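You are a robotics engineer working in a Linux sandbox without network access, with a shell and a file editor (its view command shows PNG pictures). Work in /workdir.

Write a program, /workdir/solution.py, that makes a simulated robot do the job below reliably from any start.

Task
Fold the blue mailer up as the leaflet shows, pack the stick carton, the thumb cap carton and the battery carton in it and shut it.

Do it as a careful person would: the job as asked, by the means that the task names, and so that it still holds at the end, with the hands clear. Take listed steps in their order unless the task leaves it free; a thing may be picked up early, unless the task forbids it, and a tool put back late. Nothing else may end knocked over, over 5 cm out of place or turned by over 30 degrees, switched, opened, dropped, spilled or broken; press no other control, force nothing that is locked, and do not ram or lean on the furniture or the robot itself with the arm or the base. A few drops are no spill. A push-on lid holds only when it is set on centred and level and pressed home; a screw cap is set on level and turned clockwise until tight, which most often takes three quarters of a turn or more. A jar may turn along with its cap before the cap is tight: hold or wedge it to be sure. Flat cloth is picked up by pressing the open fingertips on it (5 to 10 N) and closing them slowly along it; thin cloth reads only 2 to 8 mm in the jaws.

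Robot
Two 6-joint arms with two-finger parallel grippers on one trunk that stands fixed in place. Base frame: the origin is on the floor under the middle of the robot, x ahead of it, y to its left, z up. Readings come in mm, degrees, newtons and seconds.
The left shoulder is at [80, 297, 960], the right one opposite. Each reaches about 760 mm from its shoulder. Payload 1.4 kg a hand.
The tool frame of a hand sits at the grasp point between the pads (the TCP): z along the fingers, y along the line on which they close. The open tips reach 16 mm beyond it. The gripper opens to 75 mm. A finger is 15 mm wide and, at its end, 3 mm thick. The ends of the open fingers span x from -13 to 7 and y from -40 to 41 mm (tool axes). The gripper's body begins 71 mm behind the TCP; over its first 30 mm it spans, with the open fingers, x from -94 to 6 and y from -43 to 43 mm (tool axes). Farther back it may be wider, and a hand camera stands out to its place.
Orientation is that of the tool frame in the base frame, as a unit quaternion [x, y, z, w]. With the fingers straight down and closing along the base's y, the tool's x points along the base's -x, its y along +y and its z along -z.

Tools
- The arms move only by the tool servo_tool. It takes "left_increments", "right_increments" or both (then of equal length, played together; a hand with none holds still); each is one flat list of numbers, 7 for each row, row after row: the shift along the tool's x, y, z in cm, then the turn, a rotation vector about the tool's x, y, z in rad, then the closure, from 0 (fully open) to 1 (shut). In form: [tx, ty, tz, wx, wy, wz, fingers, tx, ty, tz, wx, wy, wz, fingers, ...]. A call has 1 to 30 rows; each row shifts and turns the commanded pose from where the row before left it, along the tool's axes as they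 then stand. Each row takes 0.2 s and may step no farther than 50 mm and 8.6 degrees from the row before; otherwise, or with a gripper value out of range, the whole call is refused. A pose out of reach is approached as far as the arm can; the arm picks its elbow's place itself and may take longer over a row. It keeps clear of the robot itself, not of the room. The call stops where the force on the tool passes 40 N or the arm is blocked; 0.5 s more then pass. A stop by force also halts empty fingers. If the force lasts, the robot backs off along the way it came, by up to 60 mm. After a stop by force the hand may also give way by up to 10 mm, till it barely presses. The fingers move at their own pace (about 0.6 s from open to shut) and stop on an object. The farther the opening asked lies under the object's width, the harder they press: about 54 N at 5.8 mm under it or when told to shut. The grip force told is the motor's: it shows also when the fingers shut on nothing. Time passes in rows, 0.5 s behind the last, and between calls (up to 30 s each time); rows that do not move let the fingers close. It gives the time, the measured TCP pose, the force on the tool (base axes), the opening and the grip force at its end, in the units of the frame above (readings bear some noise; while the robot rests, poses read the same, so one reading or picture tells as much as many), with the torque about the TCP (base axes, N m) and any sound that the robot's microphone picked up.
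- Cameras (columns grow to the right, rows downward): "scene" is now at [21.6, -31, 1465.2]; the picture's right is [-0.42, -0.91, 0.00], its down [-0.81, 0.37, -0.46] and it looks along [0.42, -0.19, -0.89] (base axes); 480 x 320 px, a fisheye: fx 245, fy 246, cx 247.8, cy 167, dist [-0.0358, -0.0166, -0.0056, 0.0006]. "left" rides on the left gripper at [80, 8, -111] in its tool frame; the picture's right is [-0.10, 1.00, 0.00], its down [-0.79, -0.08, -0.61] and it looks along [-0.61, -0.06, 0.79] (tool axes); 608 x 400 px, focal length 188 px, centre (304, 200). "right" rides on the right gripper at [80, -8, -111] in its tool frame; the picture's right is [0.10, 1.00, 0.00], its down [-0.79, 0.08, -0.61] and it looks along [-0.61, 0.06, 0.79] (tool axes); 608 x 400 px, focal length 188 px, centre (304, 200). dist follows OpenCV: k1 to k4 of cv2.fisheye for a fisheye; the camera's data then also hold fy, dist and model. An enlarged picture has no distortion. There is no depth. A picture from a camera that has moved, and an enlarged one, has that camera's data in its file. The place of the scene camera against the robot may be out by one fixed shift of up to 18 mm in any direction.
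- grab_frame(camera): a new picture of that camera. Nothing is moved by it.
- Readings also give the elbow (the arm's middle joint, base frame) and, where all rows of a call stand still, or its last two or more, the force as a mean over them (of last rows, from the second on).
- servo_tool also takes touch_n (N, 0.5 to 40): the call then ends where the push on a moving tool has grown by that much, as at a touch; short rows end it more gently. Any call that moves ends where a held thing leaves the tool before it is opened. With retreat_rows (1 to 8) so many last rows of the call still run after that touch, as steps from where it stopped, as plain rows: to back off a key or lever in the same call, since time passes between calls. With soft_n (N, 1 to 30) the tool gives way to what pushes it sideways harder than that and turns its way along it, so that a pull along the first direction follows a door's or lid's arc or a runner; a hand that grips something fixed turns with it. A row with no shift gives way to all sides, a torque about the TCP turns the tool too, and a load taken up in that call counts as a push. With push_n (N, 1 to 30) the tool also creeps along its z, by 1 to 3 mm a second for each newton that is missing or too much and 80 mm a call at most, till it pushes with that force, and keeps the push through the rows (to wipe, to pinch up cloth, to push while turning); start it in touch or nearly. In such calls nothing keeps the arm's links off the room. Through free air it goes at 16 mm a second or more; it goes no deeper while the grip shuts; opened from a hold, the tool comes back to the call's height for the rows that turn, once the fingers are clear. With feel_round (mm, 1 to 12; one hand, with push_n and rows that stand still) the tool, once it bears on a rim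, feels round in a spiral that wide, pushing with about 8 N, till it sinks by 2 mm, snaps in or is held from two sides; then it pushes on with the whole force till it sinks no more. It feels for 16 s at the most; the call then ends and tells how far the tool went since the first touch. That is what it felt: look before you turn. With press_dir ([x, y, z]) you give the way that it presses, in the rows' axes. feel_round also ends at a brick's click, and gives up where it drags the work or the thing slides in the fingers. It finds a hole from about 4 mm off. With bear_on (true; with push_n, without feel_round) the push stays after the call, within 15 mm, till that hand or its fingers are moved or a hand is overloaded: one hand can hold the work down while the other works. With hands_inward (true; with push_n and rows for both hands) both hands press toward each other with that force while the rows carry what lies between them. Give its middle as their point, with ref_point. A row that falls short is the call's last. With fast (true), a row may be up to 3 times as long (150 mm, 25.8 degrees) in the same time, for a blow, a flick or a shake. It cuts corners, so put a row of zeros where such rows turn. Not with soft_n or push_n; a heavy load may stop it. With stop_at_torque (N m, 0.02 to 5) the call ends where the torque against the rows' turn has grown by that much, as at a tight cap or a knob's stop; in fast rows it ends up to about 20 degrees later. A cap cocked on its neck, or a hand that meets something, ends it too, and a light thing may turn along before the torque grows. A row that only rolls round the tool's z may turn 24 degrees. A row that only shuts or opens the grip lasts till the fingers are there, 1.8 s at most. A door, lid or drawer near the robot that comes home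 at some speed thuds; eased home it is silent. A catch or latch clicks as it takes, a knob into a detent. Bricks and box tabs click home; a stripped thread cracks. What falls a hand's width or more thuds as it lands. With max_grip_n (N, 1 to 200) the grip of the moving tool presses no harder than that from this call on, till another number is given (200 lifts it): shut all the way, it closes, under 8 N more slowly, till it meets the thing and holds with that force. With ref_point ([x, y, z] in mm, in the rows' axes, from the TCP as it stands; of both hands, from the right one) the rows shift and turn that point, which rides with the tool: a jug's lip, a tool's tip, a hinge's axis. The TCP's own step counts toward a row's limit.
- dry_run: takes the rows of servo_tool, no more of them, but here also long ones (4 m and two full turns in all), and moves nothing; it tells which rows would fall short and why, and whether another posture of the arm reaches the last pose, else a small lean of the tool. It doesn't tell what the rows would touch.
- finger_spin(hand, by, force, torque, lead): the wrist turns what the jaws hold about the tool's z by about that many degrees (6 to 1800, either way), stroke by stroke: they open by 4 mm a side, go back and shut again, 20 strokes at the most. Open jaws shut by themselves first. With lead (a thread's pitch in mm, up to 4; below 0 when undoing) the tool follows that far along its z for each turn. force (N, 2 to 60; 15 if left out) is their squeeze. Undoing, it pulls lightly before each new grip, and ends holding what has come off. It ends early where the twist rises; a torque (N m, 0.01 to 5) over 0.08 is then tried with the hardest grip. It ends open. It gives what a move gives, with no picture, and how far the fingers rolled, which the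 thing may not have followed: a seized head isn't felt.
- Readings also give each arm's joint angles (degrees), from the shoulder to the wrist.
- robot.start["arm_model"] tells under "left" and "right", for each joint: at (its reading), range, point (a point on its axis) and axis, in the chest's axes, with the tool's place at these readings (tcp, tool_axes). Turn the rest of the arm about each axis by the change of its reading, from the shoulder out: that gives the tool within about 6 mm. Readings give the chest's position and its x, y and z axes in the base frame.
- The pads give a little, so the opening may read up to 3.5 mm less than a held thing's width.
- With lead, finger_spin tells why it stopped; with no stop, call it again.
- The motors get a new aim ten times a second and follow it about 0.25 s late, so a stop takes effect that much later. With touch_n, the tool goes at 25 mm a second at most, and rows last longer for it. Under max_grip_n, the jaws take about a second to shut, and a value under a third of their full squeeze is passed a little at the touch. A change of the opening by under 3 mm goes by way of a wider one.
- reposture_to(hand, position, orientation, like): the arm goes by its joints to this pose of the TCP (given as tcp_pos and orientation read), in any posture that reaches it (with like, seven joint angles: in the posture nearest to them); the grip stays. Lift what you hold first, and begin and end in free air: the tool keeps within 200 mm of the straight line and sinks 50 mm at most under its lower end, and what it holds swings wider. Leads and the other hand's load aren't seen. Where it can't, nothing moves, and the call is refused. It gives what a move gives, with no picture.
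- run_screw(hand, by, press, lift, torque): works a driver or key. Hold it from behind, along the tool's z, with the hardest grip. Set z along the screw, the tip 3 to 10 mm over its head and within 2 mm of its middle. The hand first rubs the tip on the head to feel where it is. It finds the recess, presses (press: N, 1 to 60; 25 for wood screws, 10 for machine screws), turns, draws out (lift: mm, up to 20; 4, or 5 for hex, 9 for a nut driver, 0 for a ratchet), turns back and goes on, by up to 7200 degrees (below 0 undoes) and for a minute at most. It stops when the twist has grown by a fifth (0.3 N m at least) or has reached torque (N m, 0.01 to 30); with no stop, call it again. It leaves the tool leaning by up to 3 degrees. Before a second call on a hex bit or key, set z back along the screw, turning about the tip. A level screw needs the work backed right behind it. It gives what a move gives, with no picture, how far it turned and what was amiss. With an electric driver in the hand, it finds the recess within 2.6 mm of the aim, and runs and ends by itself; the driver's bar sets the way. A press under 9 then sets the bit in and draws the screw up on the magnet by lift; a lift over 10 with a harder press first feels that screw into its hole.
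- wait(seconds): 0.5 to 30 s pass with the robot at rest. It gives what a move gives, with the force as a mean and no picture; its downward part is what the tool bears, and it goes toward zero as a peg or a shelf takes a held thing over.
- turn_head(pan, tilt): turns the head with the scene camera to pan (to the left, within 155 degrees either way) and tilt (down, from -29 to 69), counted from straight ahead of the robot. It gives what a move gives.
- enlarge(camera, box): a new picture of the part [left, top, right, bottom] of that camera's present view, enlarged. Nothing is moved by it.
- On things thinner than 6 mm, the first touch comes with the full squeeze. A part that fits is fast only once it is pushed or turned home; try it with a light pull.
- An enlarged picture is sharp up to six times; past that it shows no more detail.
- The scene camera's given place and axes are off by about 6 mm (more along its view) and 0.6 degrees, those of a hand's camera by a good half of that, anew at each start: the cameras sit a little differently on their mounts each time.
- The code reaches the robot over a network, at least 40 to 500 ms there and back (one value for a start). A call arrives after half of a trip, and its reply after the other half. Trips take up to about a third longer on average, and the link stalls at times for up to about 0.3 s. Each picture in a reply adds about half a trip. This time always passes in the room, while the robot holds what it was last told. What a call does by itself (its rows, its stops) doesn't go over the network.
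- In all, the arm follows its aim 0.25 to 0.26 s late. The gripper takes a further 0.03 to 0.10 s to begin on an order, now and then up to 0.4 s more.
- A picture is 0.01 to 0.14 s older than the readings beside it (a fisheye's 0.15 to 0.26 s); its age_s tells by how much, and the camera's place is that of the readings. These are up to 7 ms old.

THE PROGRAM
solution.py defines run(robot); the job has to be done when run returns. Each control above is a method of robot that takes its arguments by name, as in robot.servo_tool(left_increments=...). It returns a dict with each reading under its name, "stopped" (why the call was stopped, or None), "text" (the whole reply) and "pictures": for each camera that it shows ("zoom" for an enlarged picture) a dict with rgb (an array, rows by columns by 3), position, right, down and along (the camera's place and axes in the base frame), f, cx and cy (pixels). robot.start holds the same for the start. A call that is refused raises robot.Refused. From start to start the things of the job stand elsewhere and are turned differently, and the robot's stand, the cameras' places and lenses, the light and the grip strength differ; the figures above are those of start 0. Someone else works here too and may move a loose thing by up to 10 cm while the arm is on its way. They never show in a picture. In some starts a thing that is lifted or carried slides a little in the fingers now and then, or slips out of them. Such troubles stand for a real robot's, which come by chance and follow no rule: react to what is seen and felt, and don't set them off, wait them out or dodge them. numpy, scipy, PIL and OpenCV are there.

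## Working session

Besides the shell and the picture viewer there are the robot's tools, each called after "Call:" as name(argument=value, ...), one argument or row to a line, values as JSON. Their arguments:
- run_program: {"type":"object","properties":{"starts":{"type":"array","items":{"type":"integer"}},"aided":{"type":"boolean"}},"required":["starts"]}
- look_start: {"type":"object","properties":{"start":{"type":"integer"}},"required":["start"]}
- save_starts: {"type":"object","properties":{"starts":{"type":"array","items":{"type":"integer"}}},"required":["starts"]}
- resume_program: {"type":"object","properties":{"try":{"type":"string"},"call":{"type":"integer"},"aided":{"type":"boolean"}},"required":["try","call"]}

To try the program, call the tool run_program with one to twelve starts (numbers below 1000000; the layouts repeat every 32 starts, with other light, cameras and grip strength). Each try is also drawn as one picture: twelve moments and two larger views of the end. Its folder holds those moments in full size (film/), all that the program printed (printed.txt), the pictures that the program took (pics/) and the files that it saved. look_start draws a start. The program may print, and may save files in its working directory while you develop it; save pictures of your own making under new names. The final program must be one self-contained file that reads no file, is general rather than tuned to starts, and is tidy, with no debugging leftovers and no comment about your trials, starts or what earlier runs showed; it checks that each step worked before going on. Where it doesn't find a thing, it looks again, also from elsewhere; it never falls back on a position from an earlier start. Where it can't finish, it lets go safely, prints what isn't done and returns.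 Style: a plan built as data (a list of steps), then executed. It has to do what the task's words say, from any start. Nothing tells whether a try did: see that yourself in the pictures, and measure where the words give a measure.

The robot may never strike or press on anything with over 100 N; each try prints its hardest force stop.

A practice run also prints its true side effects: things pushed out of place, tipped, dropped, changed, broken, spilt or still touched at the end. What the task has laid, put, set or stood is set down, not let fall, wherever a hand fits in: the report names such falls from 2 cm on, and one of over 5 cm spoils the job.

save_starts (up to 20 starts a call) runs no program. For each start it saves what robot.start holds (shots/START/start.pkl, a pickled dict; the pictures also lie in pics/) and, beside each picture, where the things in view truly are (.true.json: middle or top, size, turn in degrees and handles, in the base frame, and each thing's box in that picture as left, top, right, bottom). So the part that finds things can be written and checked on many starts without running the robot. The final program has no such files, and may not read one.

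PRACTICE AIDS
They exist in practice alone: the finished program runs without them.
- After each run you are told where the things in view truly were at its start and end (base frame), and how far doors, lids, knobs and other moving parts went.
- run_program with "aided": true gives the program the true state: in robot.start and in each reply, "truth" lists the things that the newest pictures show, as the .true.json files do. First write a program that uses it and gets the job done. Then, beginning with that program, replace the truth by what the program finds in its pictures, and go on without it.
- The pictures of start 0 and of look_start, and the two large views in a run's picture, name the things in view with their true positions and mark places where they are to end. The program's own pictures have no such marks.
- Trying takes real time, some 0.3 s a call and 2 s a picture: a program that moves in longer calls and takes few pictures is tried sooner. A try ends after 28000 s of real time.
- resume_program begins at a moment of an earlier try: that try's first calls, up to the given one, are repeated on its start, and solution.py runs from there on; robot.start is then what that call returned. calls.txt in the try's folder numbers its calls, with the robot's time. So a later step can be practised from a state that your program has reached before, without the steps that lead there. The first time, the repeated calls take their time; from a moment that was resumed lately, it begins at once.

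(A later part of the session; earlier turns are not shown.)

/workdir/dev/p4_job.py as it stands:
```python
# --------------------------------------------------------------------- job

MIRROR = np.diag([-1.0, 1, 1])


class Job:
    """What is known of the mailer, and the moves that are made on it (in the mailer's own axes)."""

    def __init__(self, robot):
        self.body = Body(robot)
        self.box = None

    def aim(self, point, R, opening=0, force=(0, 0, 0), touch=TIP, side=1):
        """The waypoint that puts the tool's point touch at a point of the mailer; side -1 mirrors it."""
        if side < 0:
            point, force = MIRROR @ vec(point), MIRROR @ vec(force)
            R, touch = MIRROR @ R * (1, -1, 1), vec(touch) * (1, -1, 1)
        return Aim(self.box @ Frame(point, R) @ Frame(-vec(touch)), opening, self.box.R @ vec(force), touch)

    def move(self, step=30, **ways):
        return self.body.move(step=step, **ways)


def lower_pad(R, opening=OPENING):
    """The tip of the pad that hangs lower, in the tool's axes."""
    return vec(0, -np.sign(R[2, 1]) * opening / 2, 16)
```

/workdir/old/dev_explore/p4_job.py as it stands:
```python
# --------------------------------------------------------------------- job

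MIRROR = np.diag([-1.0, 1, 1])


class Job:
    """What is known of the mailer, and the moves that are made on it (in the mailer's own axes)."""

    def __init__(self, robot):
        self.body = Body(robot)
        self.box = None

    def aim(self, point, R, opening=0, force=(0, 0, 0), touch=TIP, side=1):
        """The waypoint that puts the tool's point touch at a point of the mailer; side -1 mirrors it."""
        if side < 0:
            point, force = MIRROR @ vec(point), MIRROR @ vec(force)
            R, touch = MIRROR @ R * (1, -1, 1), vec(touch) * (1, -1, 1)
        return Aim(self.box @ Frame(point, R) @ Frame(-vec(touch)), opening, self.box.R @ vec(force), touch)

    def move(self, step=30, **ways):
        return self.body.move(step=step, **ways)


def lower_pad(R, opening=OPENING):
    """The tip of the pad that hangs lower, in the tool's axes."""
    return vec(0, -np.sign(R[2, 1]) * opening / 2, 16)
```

View /workdir/m.png

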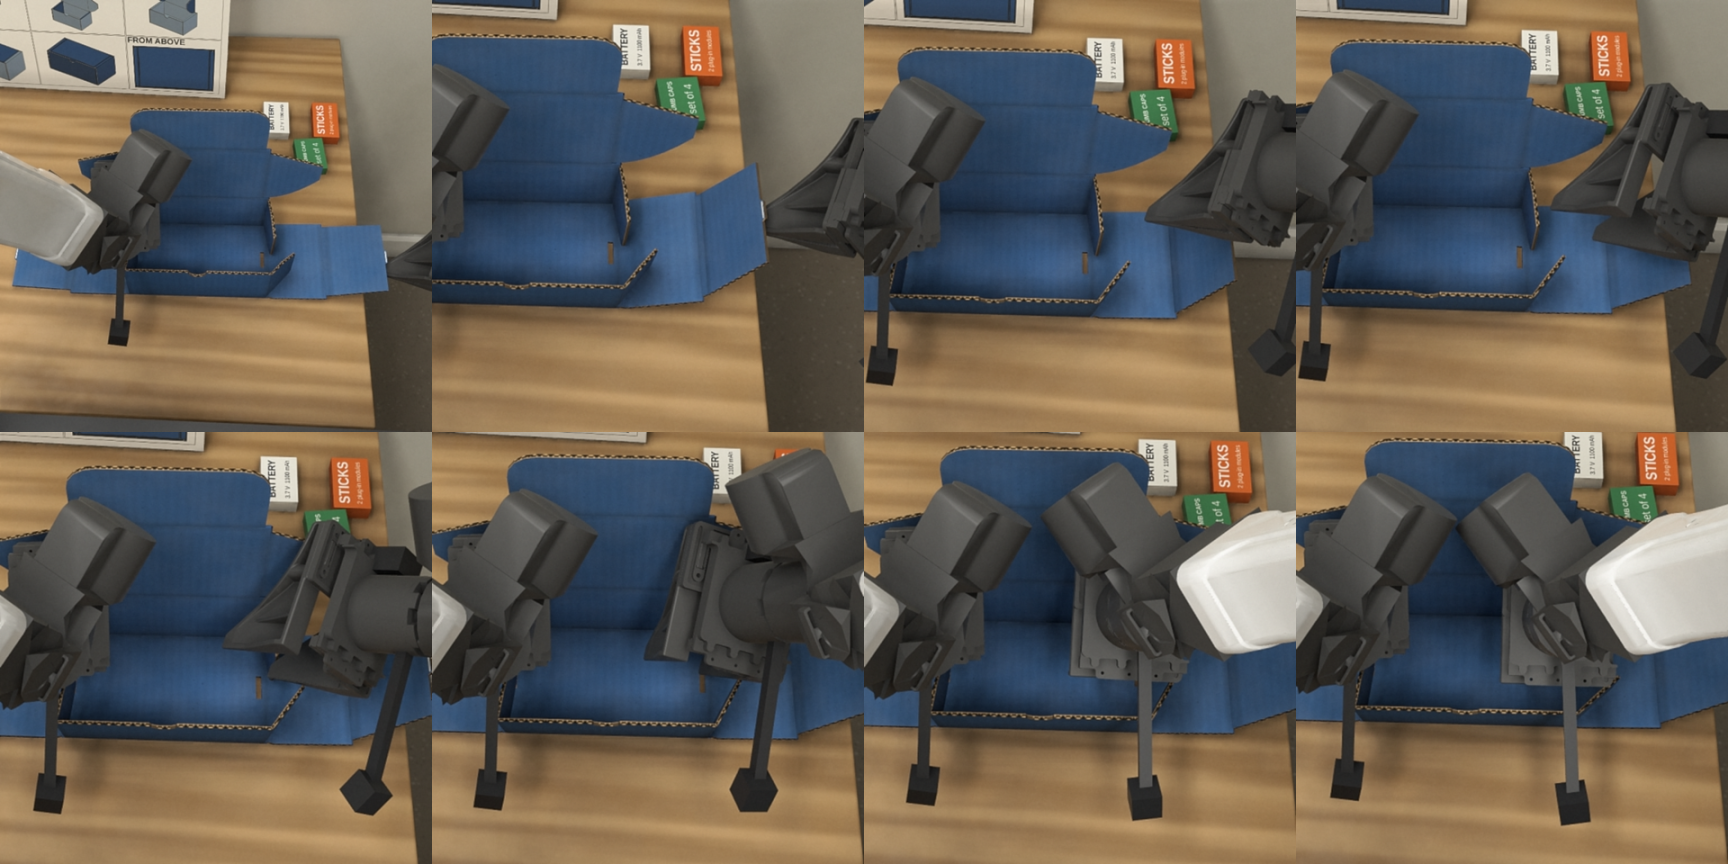

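```bash
cd /workdir; ls; wc -l src/*
```

```text
__pycache__
cal.pkl
dev
dryb.pkl
f.png
fake.py
last.sh
lay.txt
m.png
mk.sh
mont.py
old
pics
rect.png
rect_raw.png
runs
shots
solution.py
src
start0
x
zs.sh
  104 src/dbg.py
  153 src/p0_geom.py
  203 src/p1_arm.py
  352 src/p2_vision.py
   44 src/p3_calib.py
  197 src/p4_job.py
  273 src/p5_flat.py
  359 src/p6_fold.py
   82 src/p7_plan.py
 1767 total
```

```bash
cd /workdir; cat src/p0_geom.py src/p1_arm.py
```

```text
import itertools
import re

import cv2
import numpy as np
from scipy.optimize import least_squares
from scipy.spatial.transform import Rotation

HANDS = {"left": 1, "right": -1}
X, Y, Z = np.eye(3)


class Failed(Exception):
    """A step that could not be done."""


# ---------------------------------------------------------------- geometry

def vec(*values):
    return np.hstack(values).astype(float)


def unit(v):
    v = np.asarray(v, float)
    return v / np.linalg.norm(v)


def turn(rotvec):
    """Rotation matrix of a rotation vector in degrees."""
    return cv2.Rodrigues(np.radians(np.asarray(rotvec, float)))[0]


def turn_of(R):
    """Rotation vector, in degrees, of a rotation matrix."""
    return np.degrees(Rotation.from_matrix(R).as_rotvec())


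def cos(deg):
    return np.cos(np.radians(deg))


def sin(deg):
    return np.sin(np.radians(deg))


def heading(v):
    return np.degrees(np.arctan2(v[1], v[0]))


def wrap(deg, period=360):
    return (deg + period / 2) % period - period / 2


def lean(azimuth, tilt):
    """The downward direction, leant by tilt so that it points toward azimuth."""
    return vec(sin(tilt) * cos(azimuth), sin(tilt) * sin(azimuth), -cos(tilt))


def tool_axes(z, x):
    """Tool axes with the fingers along z and the camera's side toward x."""
    z = unit(z)
    y = unit(np.cross(z, x))
    return np.column_stack([np.cross(y, z), y, z])


class Frame:
    """A rigid placement: origin p and axes R."""

    def __init__(self, p=(0, 0, 0), R=np.eye(3)):
        self.p, self.R = np.array(p, float), np.array(R, float)

    def __call__(self, points):
        return np.asarray(points, float) @ self.R.T + self.p

    def __matmul__(self, other):
        return Frame(self(other.p), self.R @ other.R)

    def inverse(self):
        return Frame(-self.R.T @ self.p, self.R.T)

    def toward(self, other, share):
        return Frame(self.p + share * (other.p - self.p), self.R @ turn(share * turn_of(self.R.T @ other.R)))


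def level_frame(x, y, z, yaw):
    return Frame((x, y, z), turn(Z * yaw))


# -------------------------------------------------------------- kinematics

WRIST_TO_TCP = vec(44, 0, 166.3)
TIP = vec(0, 0, 16)
OPENING = 75.0


def shoulder(hand):
    return vec(60, 300 * HANDS[hand], 960)


def chain(hand, q):
    """Tool frame, joint points and joint axes at the angles q."""
    s = HANDS[hand]
    links = (((0, 0, 0), -s * Z, 0), ((20, 0, 0), Y, 0), ((0, 0, 264), Y, 0),
             ((-60, 0, 245), Y, 0), ((0, 0, 74), -s * X, 90), ((0, 0, 0), -s * Z, 0))
    p, R, points, axes = shoulder(hand), np.eye(3), [], []
    for angle, (link, axis, zero) in zip(q, links):
        p = p + R @ link
        points.append(p)
        axes.append(R @ axis)
        R = R @ turn(axis * (angle - zero))
    return Frame(p + R @ WRIST_TO_TCP, R), np.array(points), np.array(axes)


def solve_joints(hand, tool):
    """Joint angles for a tool frame, and how far (degrees) they stay from their limits."""
    s = HANDS[hand]
    wrist = tool(-WRIST_TO_TCP) - shoulder(hand)
    yaw = heading(wrist)
    M = turn(-Z * yaw) @ tool.R
    pitch = wrap(np.degrees(np.arctan2(M[0, 2], M[2, 2])) - 120) + 120
    side = -np.degrees(np.arcsin(np.clip(M[1, 2], -1, 1)))
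    roll = np.degrees(np.arctan2(M[1, 0], M[1, 1]))
    r, z = np.hypot(*wrist[:2]) - 20 - 74 * sin(pitch), wrist[2] - 74 * cos(pitch)
    upper, fore, span = 264.0, 252.24, np.hypot(r, z)
    bend = np.arccos(np.clip((span ** 2 - upper ** 2 - fore ** 2) / (2 * upper * fore), -1, 1))
    lift = np.degrees(np.arctan2(r, z) - np.arctan2(fore * np.sin(bend), upper + fore * np.cos(bend)))
    elbow = np.degrees(bend) + 13.76
    q = vec(-s * yaw, lift, elbow, pitch - lift - elbow, 90 - s * side, -s * roll)
    margin = min(88 - abs(q[3]), 88 - abs(side), 118 - abs(roll), 175 - elbow, (upper + fore - span) / 2)
    return q, margin


HAND_POINTS = np.array([(0, 0, 10), (88, 0, -124), (-70, 0, -85), (-44, 0, -130), (-20, 45, -65), (-20, -45, -65),
                        -WRIST_TO_TCP])
HAND_RADII = vec(0, 3, 24, 15, 0, 0, 15)


def chest_clearance(tool):
    """How far (mm) the hand stays from the robot's chest."""
    points = tool(HAND_POINTS)
    return (np.hypot(np.maximum(points[:, 0] - 135, 0), np.maximum(points[:, 2] - 875, 0)) - 42 - HAND_RADII).min()


def joint_torques(points, axes, at, force):
    return np.cross(axes, at - points) @ force / 1000


def gravity_torques(tool, points, axes):
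    masses = ((1.5, points[1:3].mean(0), 2), (1.0, points[2:4].mean(0), 3), (0.45, points[3], 3),
              (0.4, points[4], 4), (0.7, tool((-40, 0, -95)), 6))
    return sum(joint_torques(points, axes, at, -9.81 * kg * Z) * (np.arange(6) < n) for kg, at, n in masses)


# -------------------------------------------------------------------- arms

STIFFNESS = np.radians([80, 80, 80, 15, 10, 10])
TRAIL = vec(0.22, 0.75, 0.45, 0.33, 0.45, 0.38)
SAG = vec(0, 0.1, 0.1, 0.45, 0.15, 0)


class Aim:
    """A waypoint: a tool frame, the opening and the force that the fingertips are to give."""

    def __init__(self, tool, opening=0.0, force=(0, 0, 0), touch=TIP, step=None):
        self.tool, self.opening, self.force = tool, float(opening), np.array(force, float)
        self.touch, self.step = np.array(touch, float), step

    def slowly(self, step=4):
        return Aim(self.tool, self.opening, self.force, self.touch, step)

    def toward(self, other, share):
        return Aim(self.tool.toward(other.tool, share), self.opening + share * (other.opening - self.opening),
                   self.force + share * (other.force - self.force), self.touch + share * (other.touch - self.touch))

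    def shifted(self, shift, force=(0, 0, 0)):
        return Aim(Frame(self.tool.p + shift, self.tool.R), self.opening, force, self.touch)

    def opened(self, opening):
        return Aim(self.tool, opening, self.force, self.touch)


class Arm:
    """One arm: what it reads, what it was told, and how both differ from where it truly is."""

    def __init__(self, hand, reply):
        self.hand = hand
        self.errors, self.sightings = np.zeros(18), []
        self.read(reply)
        self.settle()

    def read(self, reply):
        self.reading = Frame(reply[self.hand + "_tcp_pos"],
                             Rotation.from_quat(reply[self.hand + "_orientation"]).as_matrix())
        self.opening = reply[self.hand + "_grip_width"]
        self.force = vec(reply[self.hand + "_wrist_force"])

    def settle(self):
        """Take the measured pose as the commanded one, as the robot does after a stop."""
        self.command = self.reading
        self.aim = Aim(self.tool, getattr(self, "aim", self).opening)
        self.joints = solve_joints(self.hand, self.reading)[0]
        self.slack = np.zeros(6)

    def base_error(self, errors):
        pivot = shoulder(self.hand)
        return Frame(pivot + errors[:3], turn(errors[3:6])) @ Frame(-pivot)

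    def true_tool(self, reading, errors):
        q = solve_joints(self.hand, reading)[0]
        q = q + errors[6:12] + SAG * gravity_torques(*chain(self.hand, q))
        return self.base_error(errors) @ chain(self.hand, q)[0]

    def mount_error(self, errors):
        return Frame(errors[12:15], turn(errors[15:18]))

    @property
    def tool(self):
        return self.true_tool(self.reading, self.errors)

    def camera_error(self):
        return self.tool @ self.mount_error(self.errors) @ self.reading.inverse()

    def joints_for(self, tool):
        q, margin = solve_joints(self.hand, self.base_error(self.errors).inverse() @ tool)
        return q - self.errors[6:12] - SAG * gravity_torques(*chain(self.hand, q)), margin

    def margin(self, aims):
        room = []
        for aim in aims:
            q, margin = self.joints_for(aim.tool)
            tool = chain(self.hand, q)[0]
            room.append(min(solve_joints(self.hand, tool)[1], chest_clearance(tool)) if margin > 0 else margin)
        return min(room)

    def swing(self, aim):
        """Waypoints to an aim along a straight line of the joints."""
        start, end = (solve_joints(self.hand, a.tool)[0] for a in (self.aim, aim))
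        count = int(np.abs(end - start).max() / 6) + 1
        return [Aim(chain(self.hand, start + (end - start) * i / count)[0], aim.opening, step=45)
                for i in range(1, count)] + [aim]

    def path(self, aims, usual):
        """The waypoints filled in so that no step is longer than step mm or 6 degrees."""
        filled, last = [], self.aim
        for aim in aims:
            step = aim.step or usual
            length = max(np.linalg.norm(aim.tool.p - last.tool.p) / step,
                         np.linalg.norm(turn_of(last.tool.R.T @ aim.tool.R)) / (step / 5.5 if step > 33 else min(6, step / 3)),
                         np.linalg.norm(aim.force - last.force) / 5)
            count = max(1, int(np.ceil(length - 1e-6)))
            filled += [last.toward(aim, (i + 1) / count) for i in range(count)]
            last = aim
        return filled

    def rows_to(self, aim):
        """Servo rows to one waypoint, leading the joints by their friction and by the wanted force."""
        q = self.joints_for(aim.tool)[0]
        tool, points, axes = chain(self.hand, q)
        self.slack = np.clip(self.slack + 2 * (q - self.joints), -TRAIL, TRAIL)
        lead = joint_torques(points, axes, tool(aim.touch), aim.force) / STIFFNESS
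        goal = chain(self.hand, q + self.slack + lead)[0]
        size = max(np.linalg.norm(goal.p - self.command.p) / 48,
                   np.linalg.norm(turn_of(self.command.R.T @ goal.R)) / 8.4)
        count, start, rows = max(1, int(np.ceil(size))), self.command, []
        for i in range(count):
            following = start.toward(goal, (i + 1) / count)
            step = self.command.inverse() @ following
            rows.append([*step.p / 10, *np.radians(turn_of(step.R)), np.clip(1 - aim.opening / OPENING, 0, 1)])
            self.command = following
        self.aim, self.joints = aim, q
        return rows


class Body:
    """The robot with both arms and its cameras."""

    def __init__(self, robot):
        self.robot = robot
        self.arms = {hand: Arm(hand, robot.start) for hand in HANDS}
        self.head_error = Frame()
        self.gains = {camera: np.ones(3) for camera in ("scene", *HANDS)}
        self.reply, self.wide, self.clicks = robot.start, None, 0

    def note(self, reply):
        self.reply = reply
        self.clicks += "heard: click" in reply["text"]
        for arm in self.arms.values():
            arm.read(reply)

    def wait(self, seconds):
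        self.note(self.robot.wait(seconds=seconds))

    def move(self, ways, step=30, grip=None):
        """Play lists of waypoints together, one list for each hand named."""
        paths = {hand: self.arms[hand].path(aims, step) for hand, aims in ways.items()}
        for _ in range(6):
            aims = {hand: arm.aim for hand, arm in self.arms.items()}
            reached = self.play(paths, grip)
            if reached is None:
                return
            for arm in self.arms.values():
                arm.settle()
            if "left the tool" not in (self.reply["stopped"] or ""):
                break
            paths = {hand: paths[hand][reached:] or paths[hand][-1:] if hand in paths else [aims[hand]]
                     for hand in HANDS}
        raise Failed(self.reply["stopped"] or "a pose was out of reach")

    def play(self, paths, grip):
        """Send the rows of these paths; the number of the waypoint at which the robot stopped, if it did."""
        rows, owners = {hand: [] for hand in paths}, []
        for i in range(max(map(len, paths.values()))):
            for hand, path in paths.items():
                rows[hand] += self.arms[hand].rows_to(path[min(i, len(path) - 1)])
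            owners += [i] * (max(map(len, rows.values())) - len(owners))
            for played in rows.values():
                played += [[0] * 6 + played[-1][6:]] * (len(owners) - len(played))
        for first in range(0, len(owners), 30):
            self.note(self.robot.servo_tool(**({"max_grip_n": grip} if grip else {}), **{
                hand + "_increments": [float(v) for row in played[first:first + 30] for v in row]
                for hand, played in rows.items()}))
            if self.reply["stopped"] or "out of reach" in self.reply["text"]:
                row = re.search(r"row (\d+)", self.reply["stopped"] or self.reply["text"])
                return owners[min(first + int(row[1]) - 1, len(owners) - 1)] if row else 0
        return None

    def picture(self, camera):
        error = self.head_error if camera == "scene" else self.arms[camera].camera_error()
        return View(self.robot.grab_frame(camera=camera)["pictures"][camera], error, self.gains[camera])

    def balanced_picture(self, camera):
        """A picture of the blank, after which this camera's colours are balanced."""
        view = self.picture(camera)
        gain = view.card_gain()
        self.gains[camera] = self.gains[camera] * gain
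        view.balance(gain)
        return view

    def face(self, pan, tilt):
        self.note(self.robot.turn_head(pan=pan, tilt=tilt))
        self.wide = self.balanced_picture("scene")

    def close_up(self, point, radius):
        """An enlarged picture from the head of what lies within radius of a point."""
        middle = self.wide.project(point)
        half = self.wide.f * radius / np.linalg.norm(point - self.wide.frame.p)
        height, width = self.wide.rgb.shape[:2]
        box = np.clip(vec(middle - half, middle + half), 0, (width, height) * 2)
        data = self.robot.enlarge(camera="scene", box=[int(v) for v in box])["pictures"]["zoom"]
        return View(data, self.head_error, self.gains["scene"])

    def correct_head(self, change):
        self.head_error = change @ self.head_error
        self.wide.frame = change @ self.wide.frame
```

```bash
cd /workdir; cat src/p4_job.py
```

```text
# ------------------------------------------------------- hands at the work

ALONG, ACROSS = tool_axes(-Z, X), tool_axes(-Z, -Y)
HEEL = vec(7, 0, 16)
STILL = np.zeros(3)
FULL_GRIP = 200


def turned(R, **angles):
    """Tool axes turned about the mailer's axes, one after the other."""
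    for axis, angle in angles.items():
        R = turn(np.eye(3)["xyz".index(axis)] * angle) @ R
    return R


class Hold:
    """A way of holding the mailer down: a pinch on a panel this thick or, with no thickness, a press."""

    def __init__(self, point, R, force, opening, thickness=0, touch=TIP, way=((0, 0, 100), (0, 0, 12))):
        self.point, self.R, self.force, self.touch = vec(point), R, force, vec(touch)
        self.opening, self.thickness, self.way = opening, thickness, [vec(shift) for shift in way]


class Hand:
    """One hand at work on the mailer. Poses are written for the right hand and mirrored for the left."""

    def __init__(self, job, name):
        self.job, self.name, self.side = job, name, SIDES[name]
        self.arm, self.hold, self.anchor = job.body.arms[name], None, None

    @property
    def other(self):
        return self.job.left if self.side > 0 else self.job.right

    def aim(self, point, R, opening=0, force=STILL, touch=TIP):
        """The waypoint that puts the tool's point touch at a point of the mailer."""
        if self.side < 0:
            point, force = MIRROR @ vec(point), MIRROR @ vec(force)
            R, touch = MIRROR @ R * (1, -1, 1), vec(touch) * (1, -1, 1)
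        box = self.anchor or self.job.box
        return Aim(box @ Frame(point, R) @ Frame(-vec(touch)), opening, box.R @ vec(force), touch)

    def go(self, aims, step=30, grip=None):
        self.job.body.move({self.name: aims}, step, grip)

    def reach(self, aims):
        """These waypoints, with a swing through the air to the first."""
        return self.arm.swing(aims[0]) + aims[1:]

    def miss(self):
        """How far the fingertips are from where they are to be, in the axes that poses are written in."""
        aim = self.arm.aim
        return (self.arm.tool(aim.touch) - aim.tool(aim.touch)) @ self.job.box.R * (self.side, 1, 1)

    def land(self, aim):
        """Set the fingertips down at an aim, and again with a correction while they miss it."""
        correction = STILL
        for _ in range(4):
            light = aim.shifted(correction)
            self.go([self.arm.aim.shifted(STILL), light.shifted(Z * 10), light.shifted(Z * -1.5).slowly(),
                     light.shifted(STILL, aim.force)])
            miss = (self.arm.tool(aim.touch) - aim.tool(aim.touch)) * (1, 1, 0)
            if np.abs(miss @ self.job.box.R / (4, 2, 1)).max() < 1:
                return
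            correction = correction - 0.8 * miss

    def parking(self):
        return self.arm.swing(Aim(Frame((270, -400 * self.side, 970), tool_axes(-Z, -X))))

    def park(self):
        self.release()
        self.go(self.parking())

    def holding(self, force=0, shift=STILL, opening=None, roll=0, brace=0):
        hold = self.hold
        if opening is None:
            opening = 0 if hold.thickness else hold.opening
        return self.aim(hold.point + shift, turned(hold.R, y=roll), opening, (0, -brace, -force), hold.touch)

    def pinches(self, thickness=BOARD):
        return thickness - 2.2 < self.arm.opening < thickness + 2.5

    def begin(self, hold):
        self.hold, self.anchor = hold, self.job.box

    def take(self, hold):
        """Take this hold, unless the hand has it, and bear down."""
        if self.hold is not hold:
            self.release()
            self.begin(hold)
            way = self.reach([self.holding(0, shift, hold.opening) for shift in hold.way])
            if hold.thickness:
                way += [self.holding(opening=hold.opening).slowly(10)]
                way += [self.holding(opening=width) for width in (25, 12, 0, 0, 0)]
            else:
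                way += [self.holding(2).slowly(), self.holding(5)]
            self.go(way, grip=FULL_GRIP)
        self.bear_down()

    def bear_down(self):
        if self.hold.thickness and not self.pinches(self.hold.thickness):
            self.release()
            raise Failed("the fingers have not got the card")
        self.go([self.holding(self.hold.force)])
        if not self.hold.thickness and self.miss()[2] < -20:
            self.release()
            raise Failed("the fingertips have slid off the card")

    def release(self):
        if self.hold:
            opening = self.hold.thickness + 22 if self.hold.thickness else None
            way = [self.holding()] * 2 + [self.holding(opening=opening)] * 3 * bool(opening)
            way += [self.holding(0, shift, opening) for shift in self.hold.way[::-1]]
            self.hold = self.anchor = None
            self.go(way, grip=FULL_GRIP)

    def follow(self, box):
        """Tie the hold to where the mailer is seen, keeping the spot of the panel that the fingers are on."""
        self.anchor = box
        aim = self.holding()
        offset = self.arm.tool(aim.touch) - aim.tool(aim.touch)
        offset[2] = np.clip(offset[2], 0, 8) if self.hold.thickness else 0
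        if self.hold.thickness:
            offset -= aim.tool.R[:, 1] * (offset @ aim.tool.R[:, 1])
        self.anchor = Frame(box.p + offset, box.R)

    def back_off(self):
        """After a step that went wrong: open a little, draw back along the fingers and rise."""
        self.hold = self.anchor = None
        self.arm.settle()
        tool = self.arm.aim.tool
        if tool.p[2] > self.job.table.height + 200:
            return
        here = Aim(tool, min(OPENING, self.arm.opening + 14))
        back = here.shifted(-50 * tool.R[:, 2])
        self.go([here] * 3 + [back.slowly(12), back.shifted(Z * 70)], grip=FULL_GRIP)


class Job:
    """The robot and what it knows of the table, the mailer and the cartons."""

    def __init__(self, robot):
        self.body = Body(robot)
        self.right, self.left = Hand(self, "right"), Hand(self, "left")
        self.hands = (self.right, self.left)
        self.table, self.box, self.home = Table(USUAL_TABLE), None, STILL
        self.angles = dict.fromkeys(PANELS, 0.0)
        self.cartons = [Carton("stick carton", "orange", (62, 36, 17)),
                        Carton("thumb cap carton", "green", (52, 40, 16)),
                        Carton("battery carton", "white", (56, 36, 16))]
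        self.packed, self.work_area = [], None

    def together(self, way, step=30):
        self.body.move({hand.name: way(hand) for hand in self.hands}, step)

    def station(self, x, y, from_front, from_right):
        """A place for the mailer: this far from the robot, or as much farther as the table's edges ask for."""
        return level_frame(max(x + self.home[0], self.table.front + from_front),
                           max(y + self.home[1], self.table.right + from_right), self.table.height, -90)

    def is_at(self, station, reach, angle):
        return (np.linalg.norm(self.box.p - station.p) < reach
                and abs(turn_of(self.box.R @ station.R.T)[2]) < angle)

    def look_at_blank(self):
        """Find the flat blank. Its known size and its lying level correct the head's camera."""
        for attempt in range(3):
            if attempt or self.box is None:
                self.box = self.table.find_blank(self.body.picture("scene"))
            if self.box is not None:
                seen, _, count = fit_flat(self.body.close_up(self.box((0, 60, 0)), 290), self.box)
                if count > 250:
                    self.box = level_frame(*seen.p[:2], self.table.height, heading(seen.R[:, 0]))
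                    self.body.correct_head(self.box @ seen.inverse())
                    return
        raise Failed("the flat blank is not in sight")

    def look(self, doubts=()):
        """See where the mailer stands and how the panels named in doubts, each with its range, are folded."""
        view = self.body.close_up(self.box((0, 40, 40)), 250)
        self.box, self.angles, misfit = fit_mailer(view, self.box, self.angles, dict(doubts))
        for hand in self.hands:
            if hand.hold:
                hand.follow(self.box)
        return misfit

    def look_for(self, carton):
        """Find a carton on the table."""
        near = self.table.find_carton(self.body.picture("scene"), carton)
        carton.frame = None if near is None else carton.fit(self.body.close_up(near, 130), near)
        if carton.frame is None:
            raise Failed(f"the {carton.name} is not in sight")


USUAL_TABLE = 740.0
```

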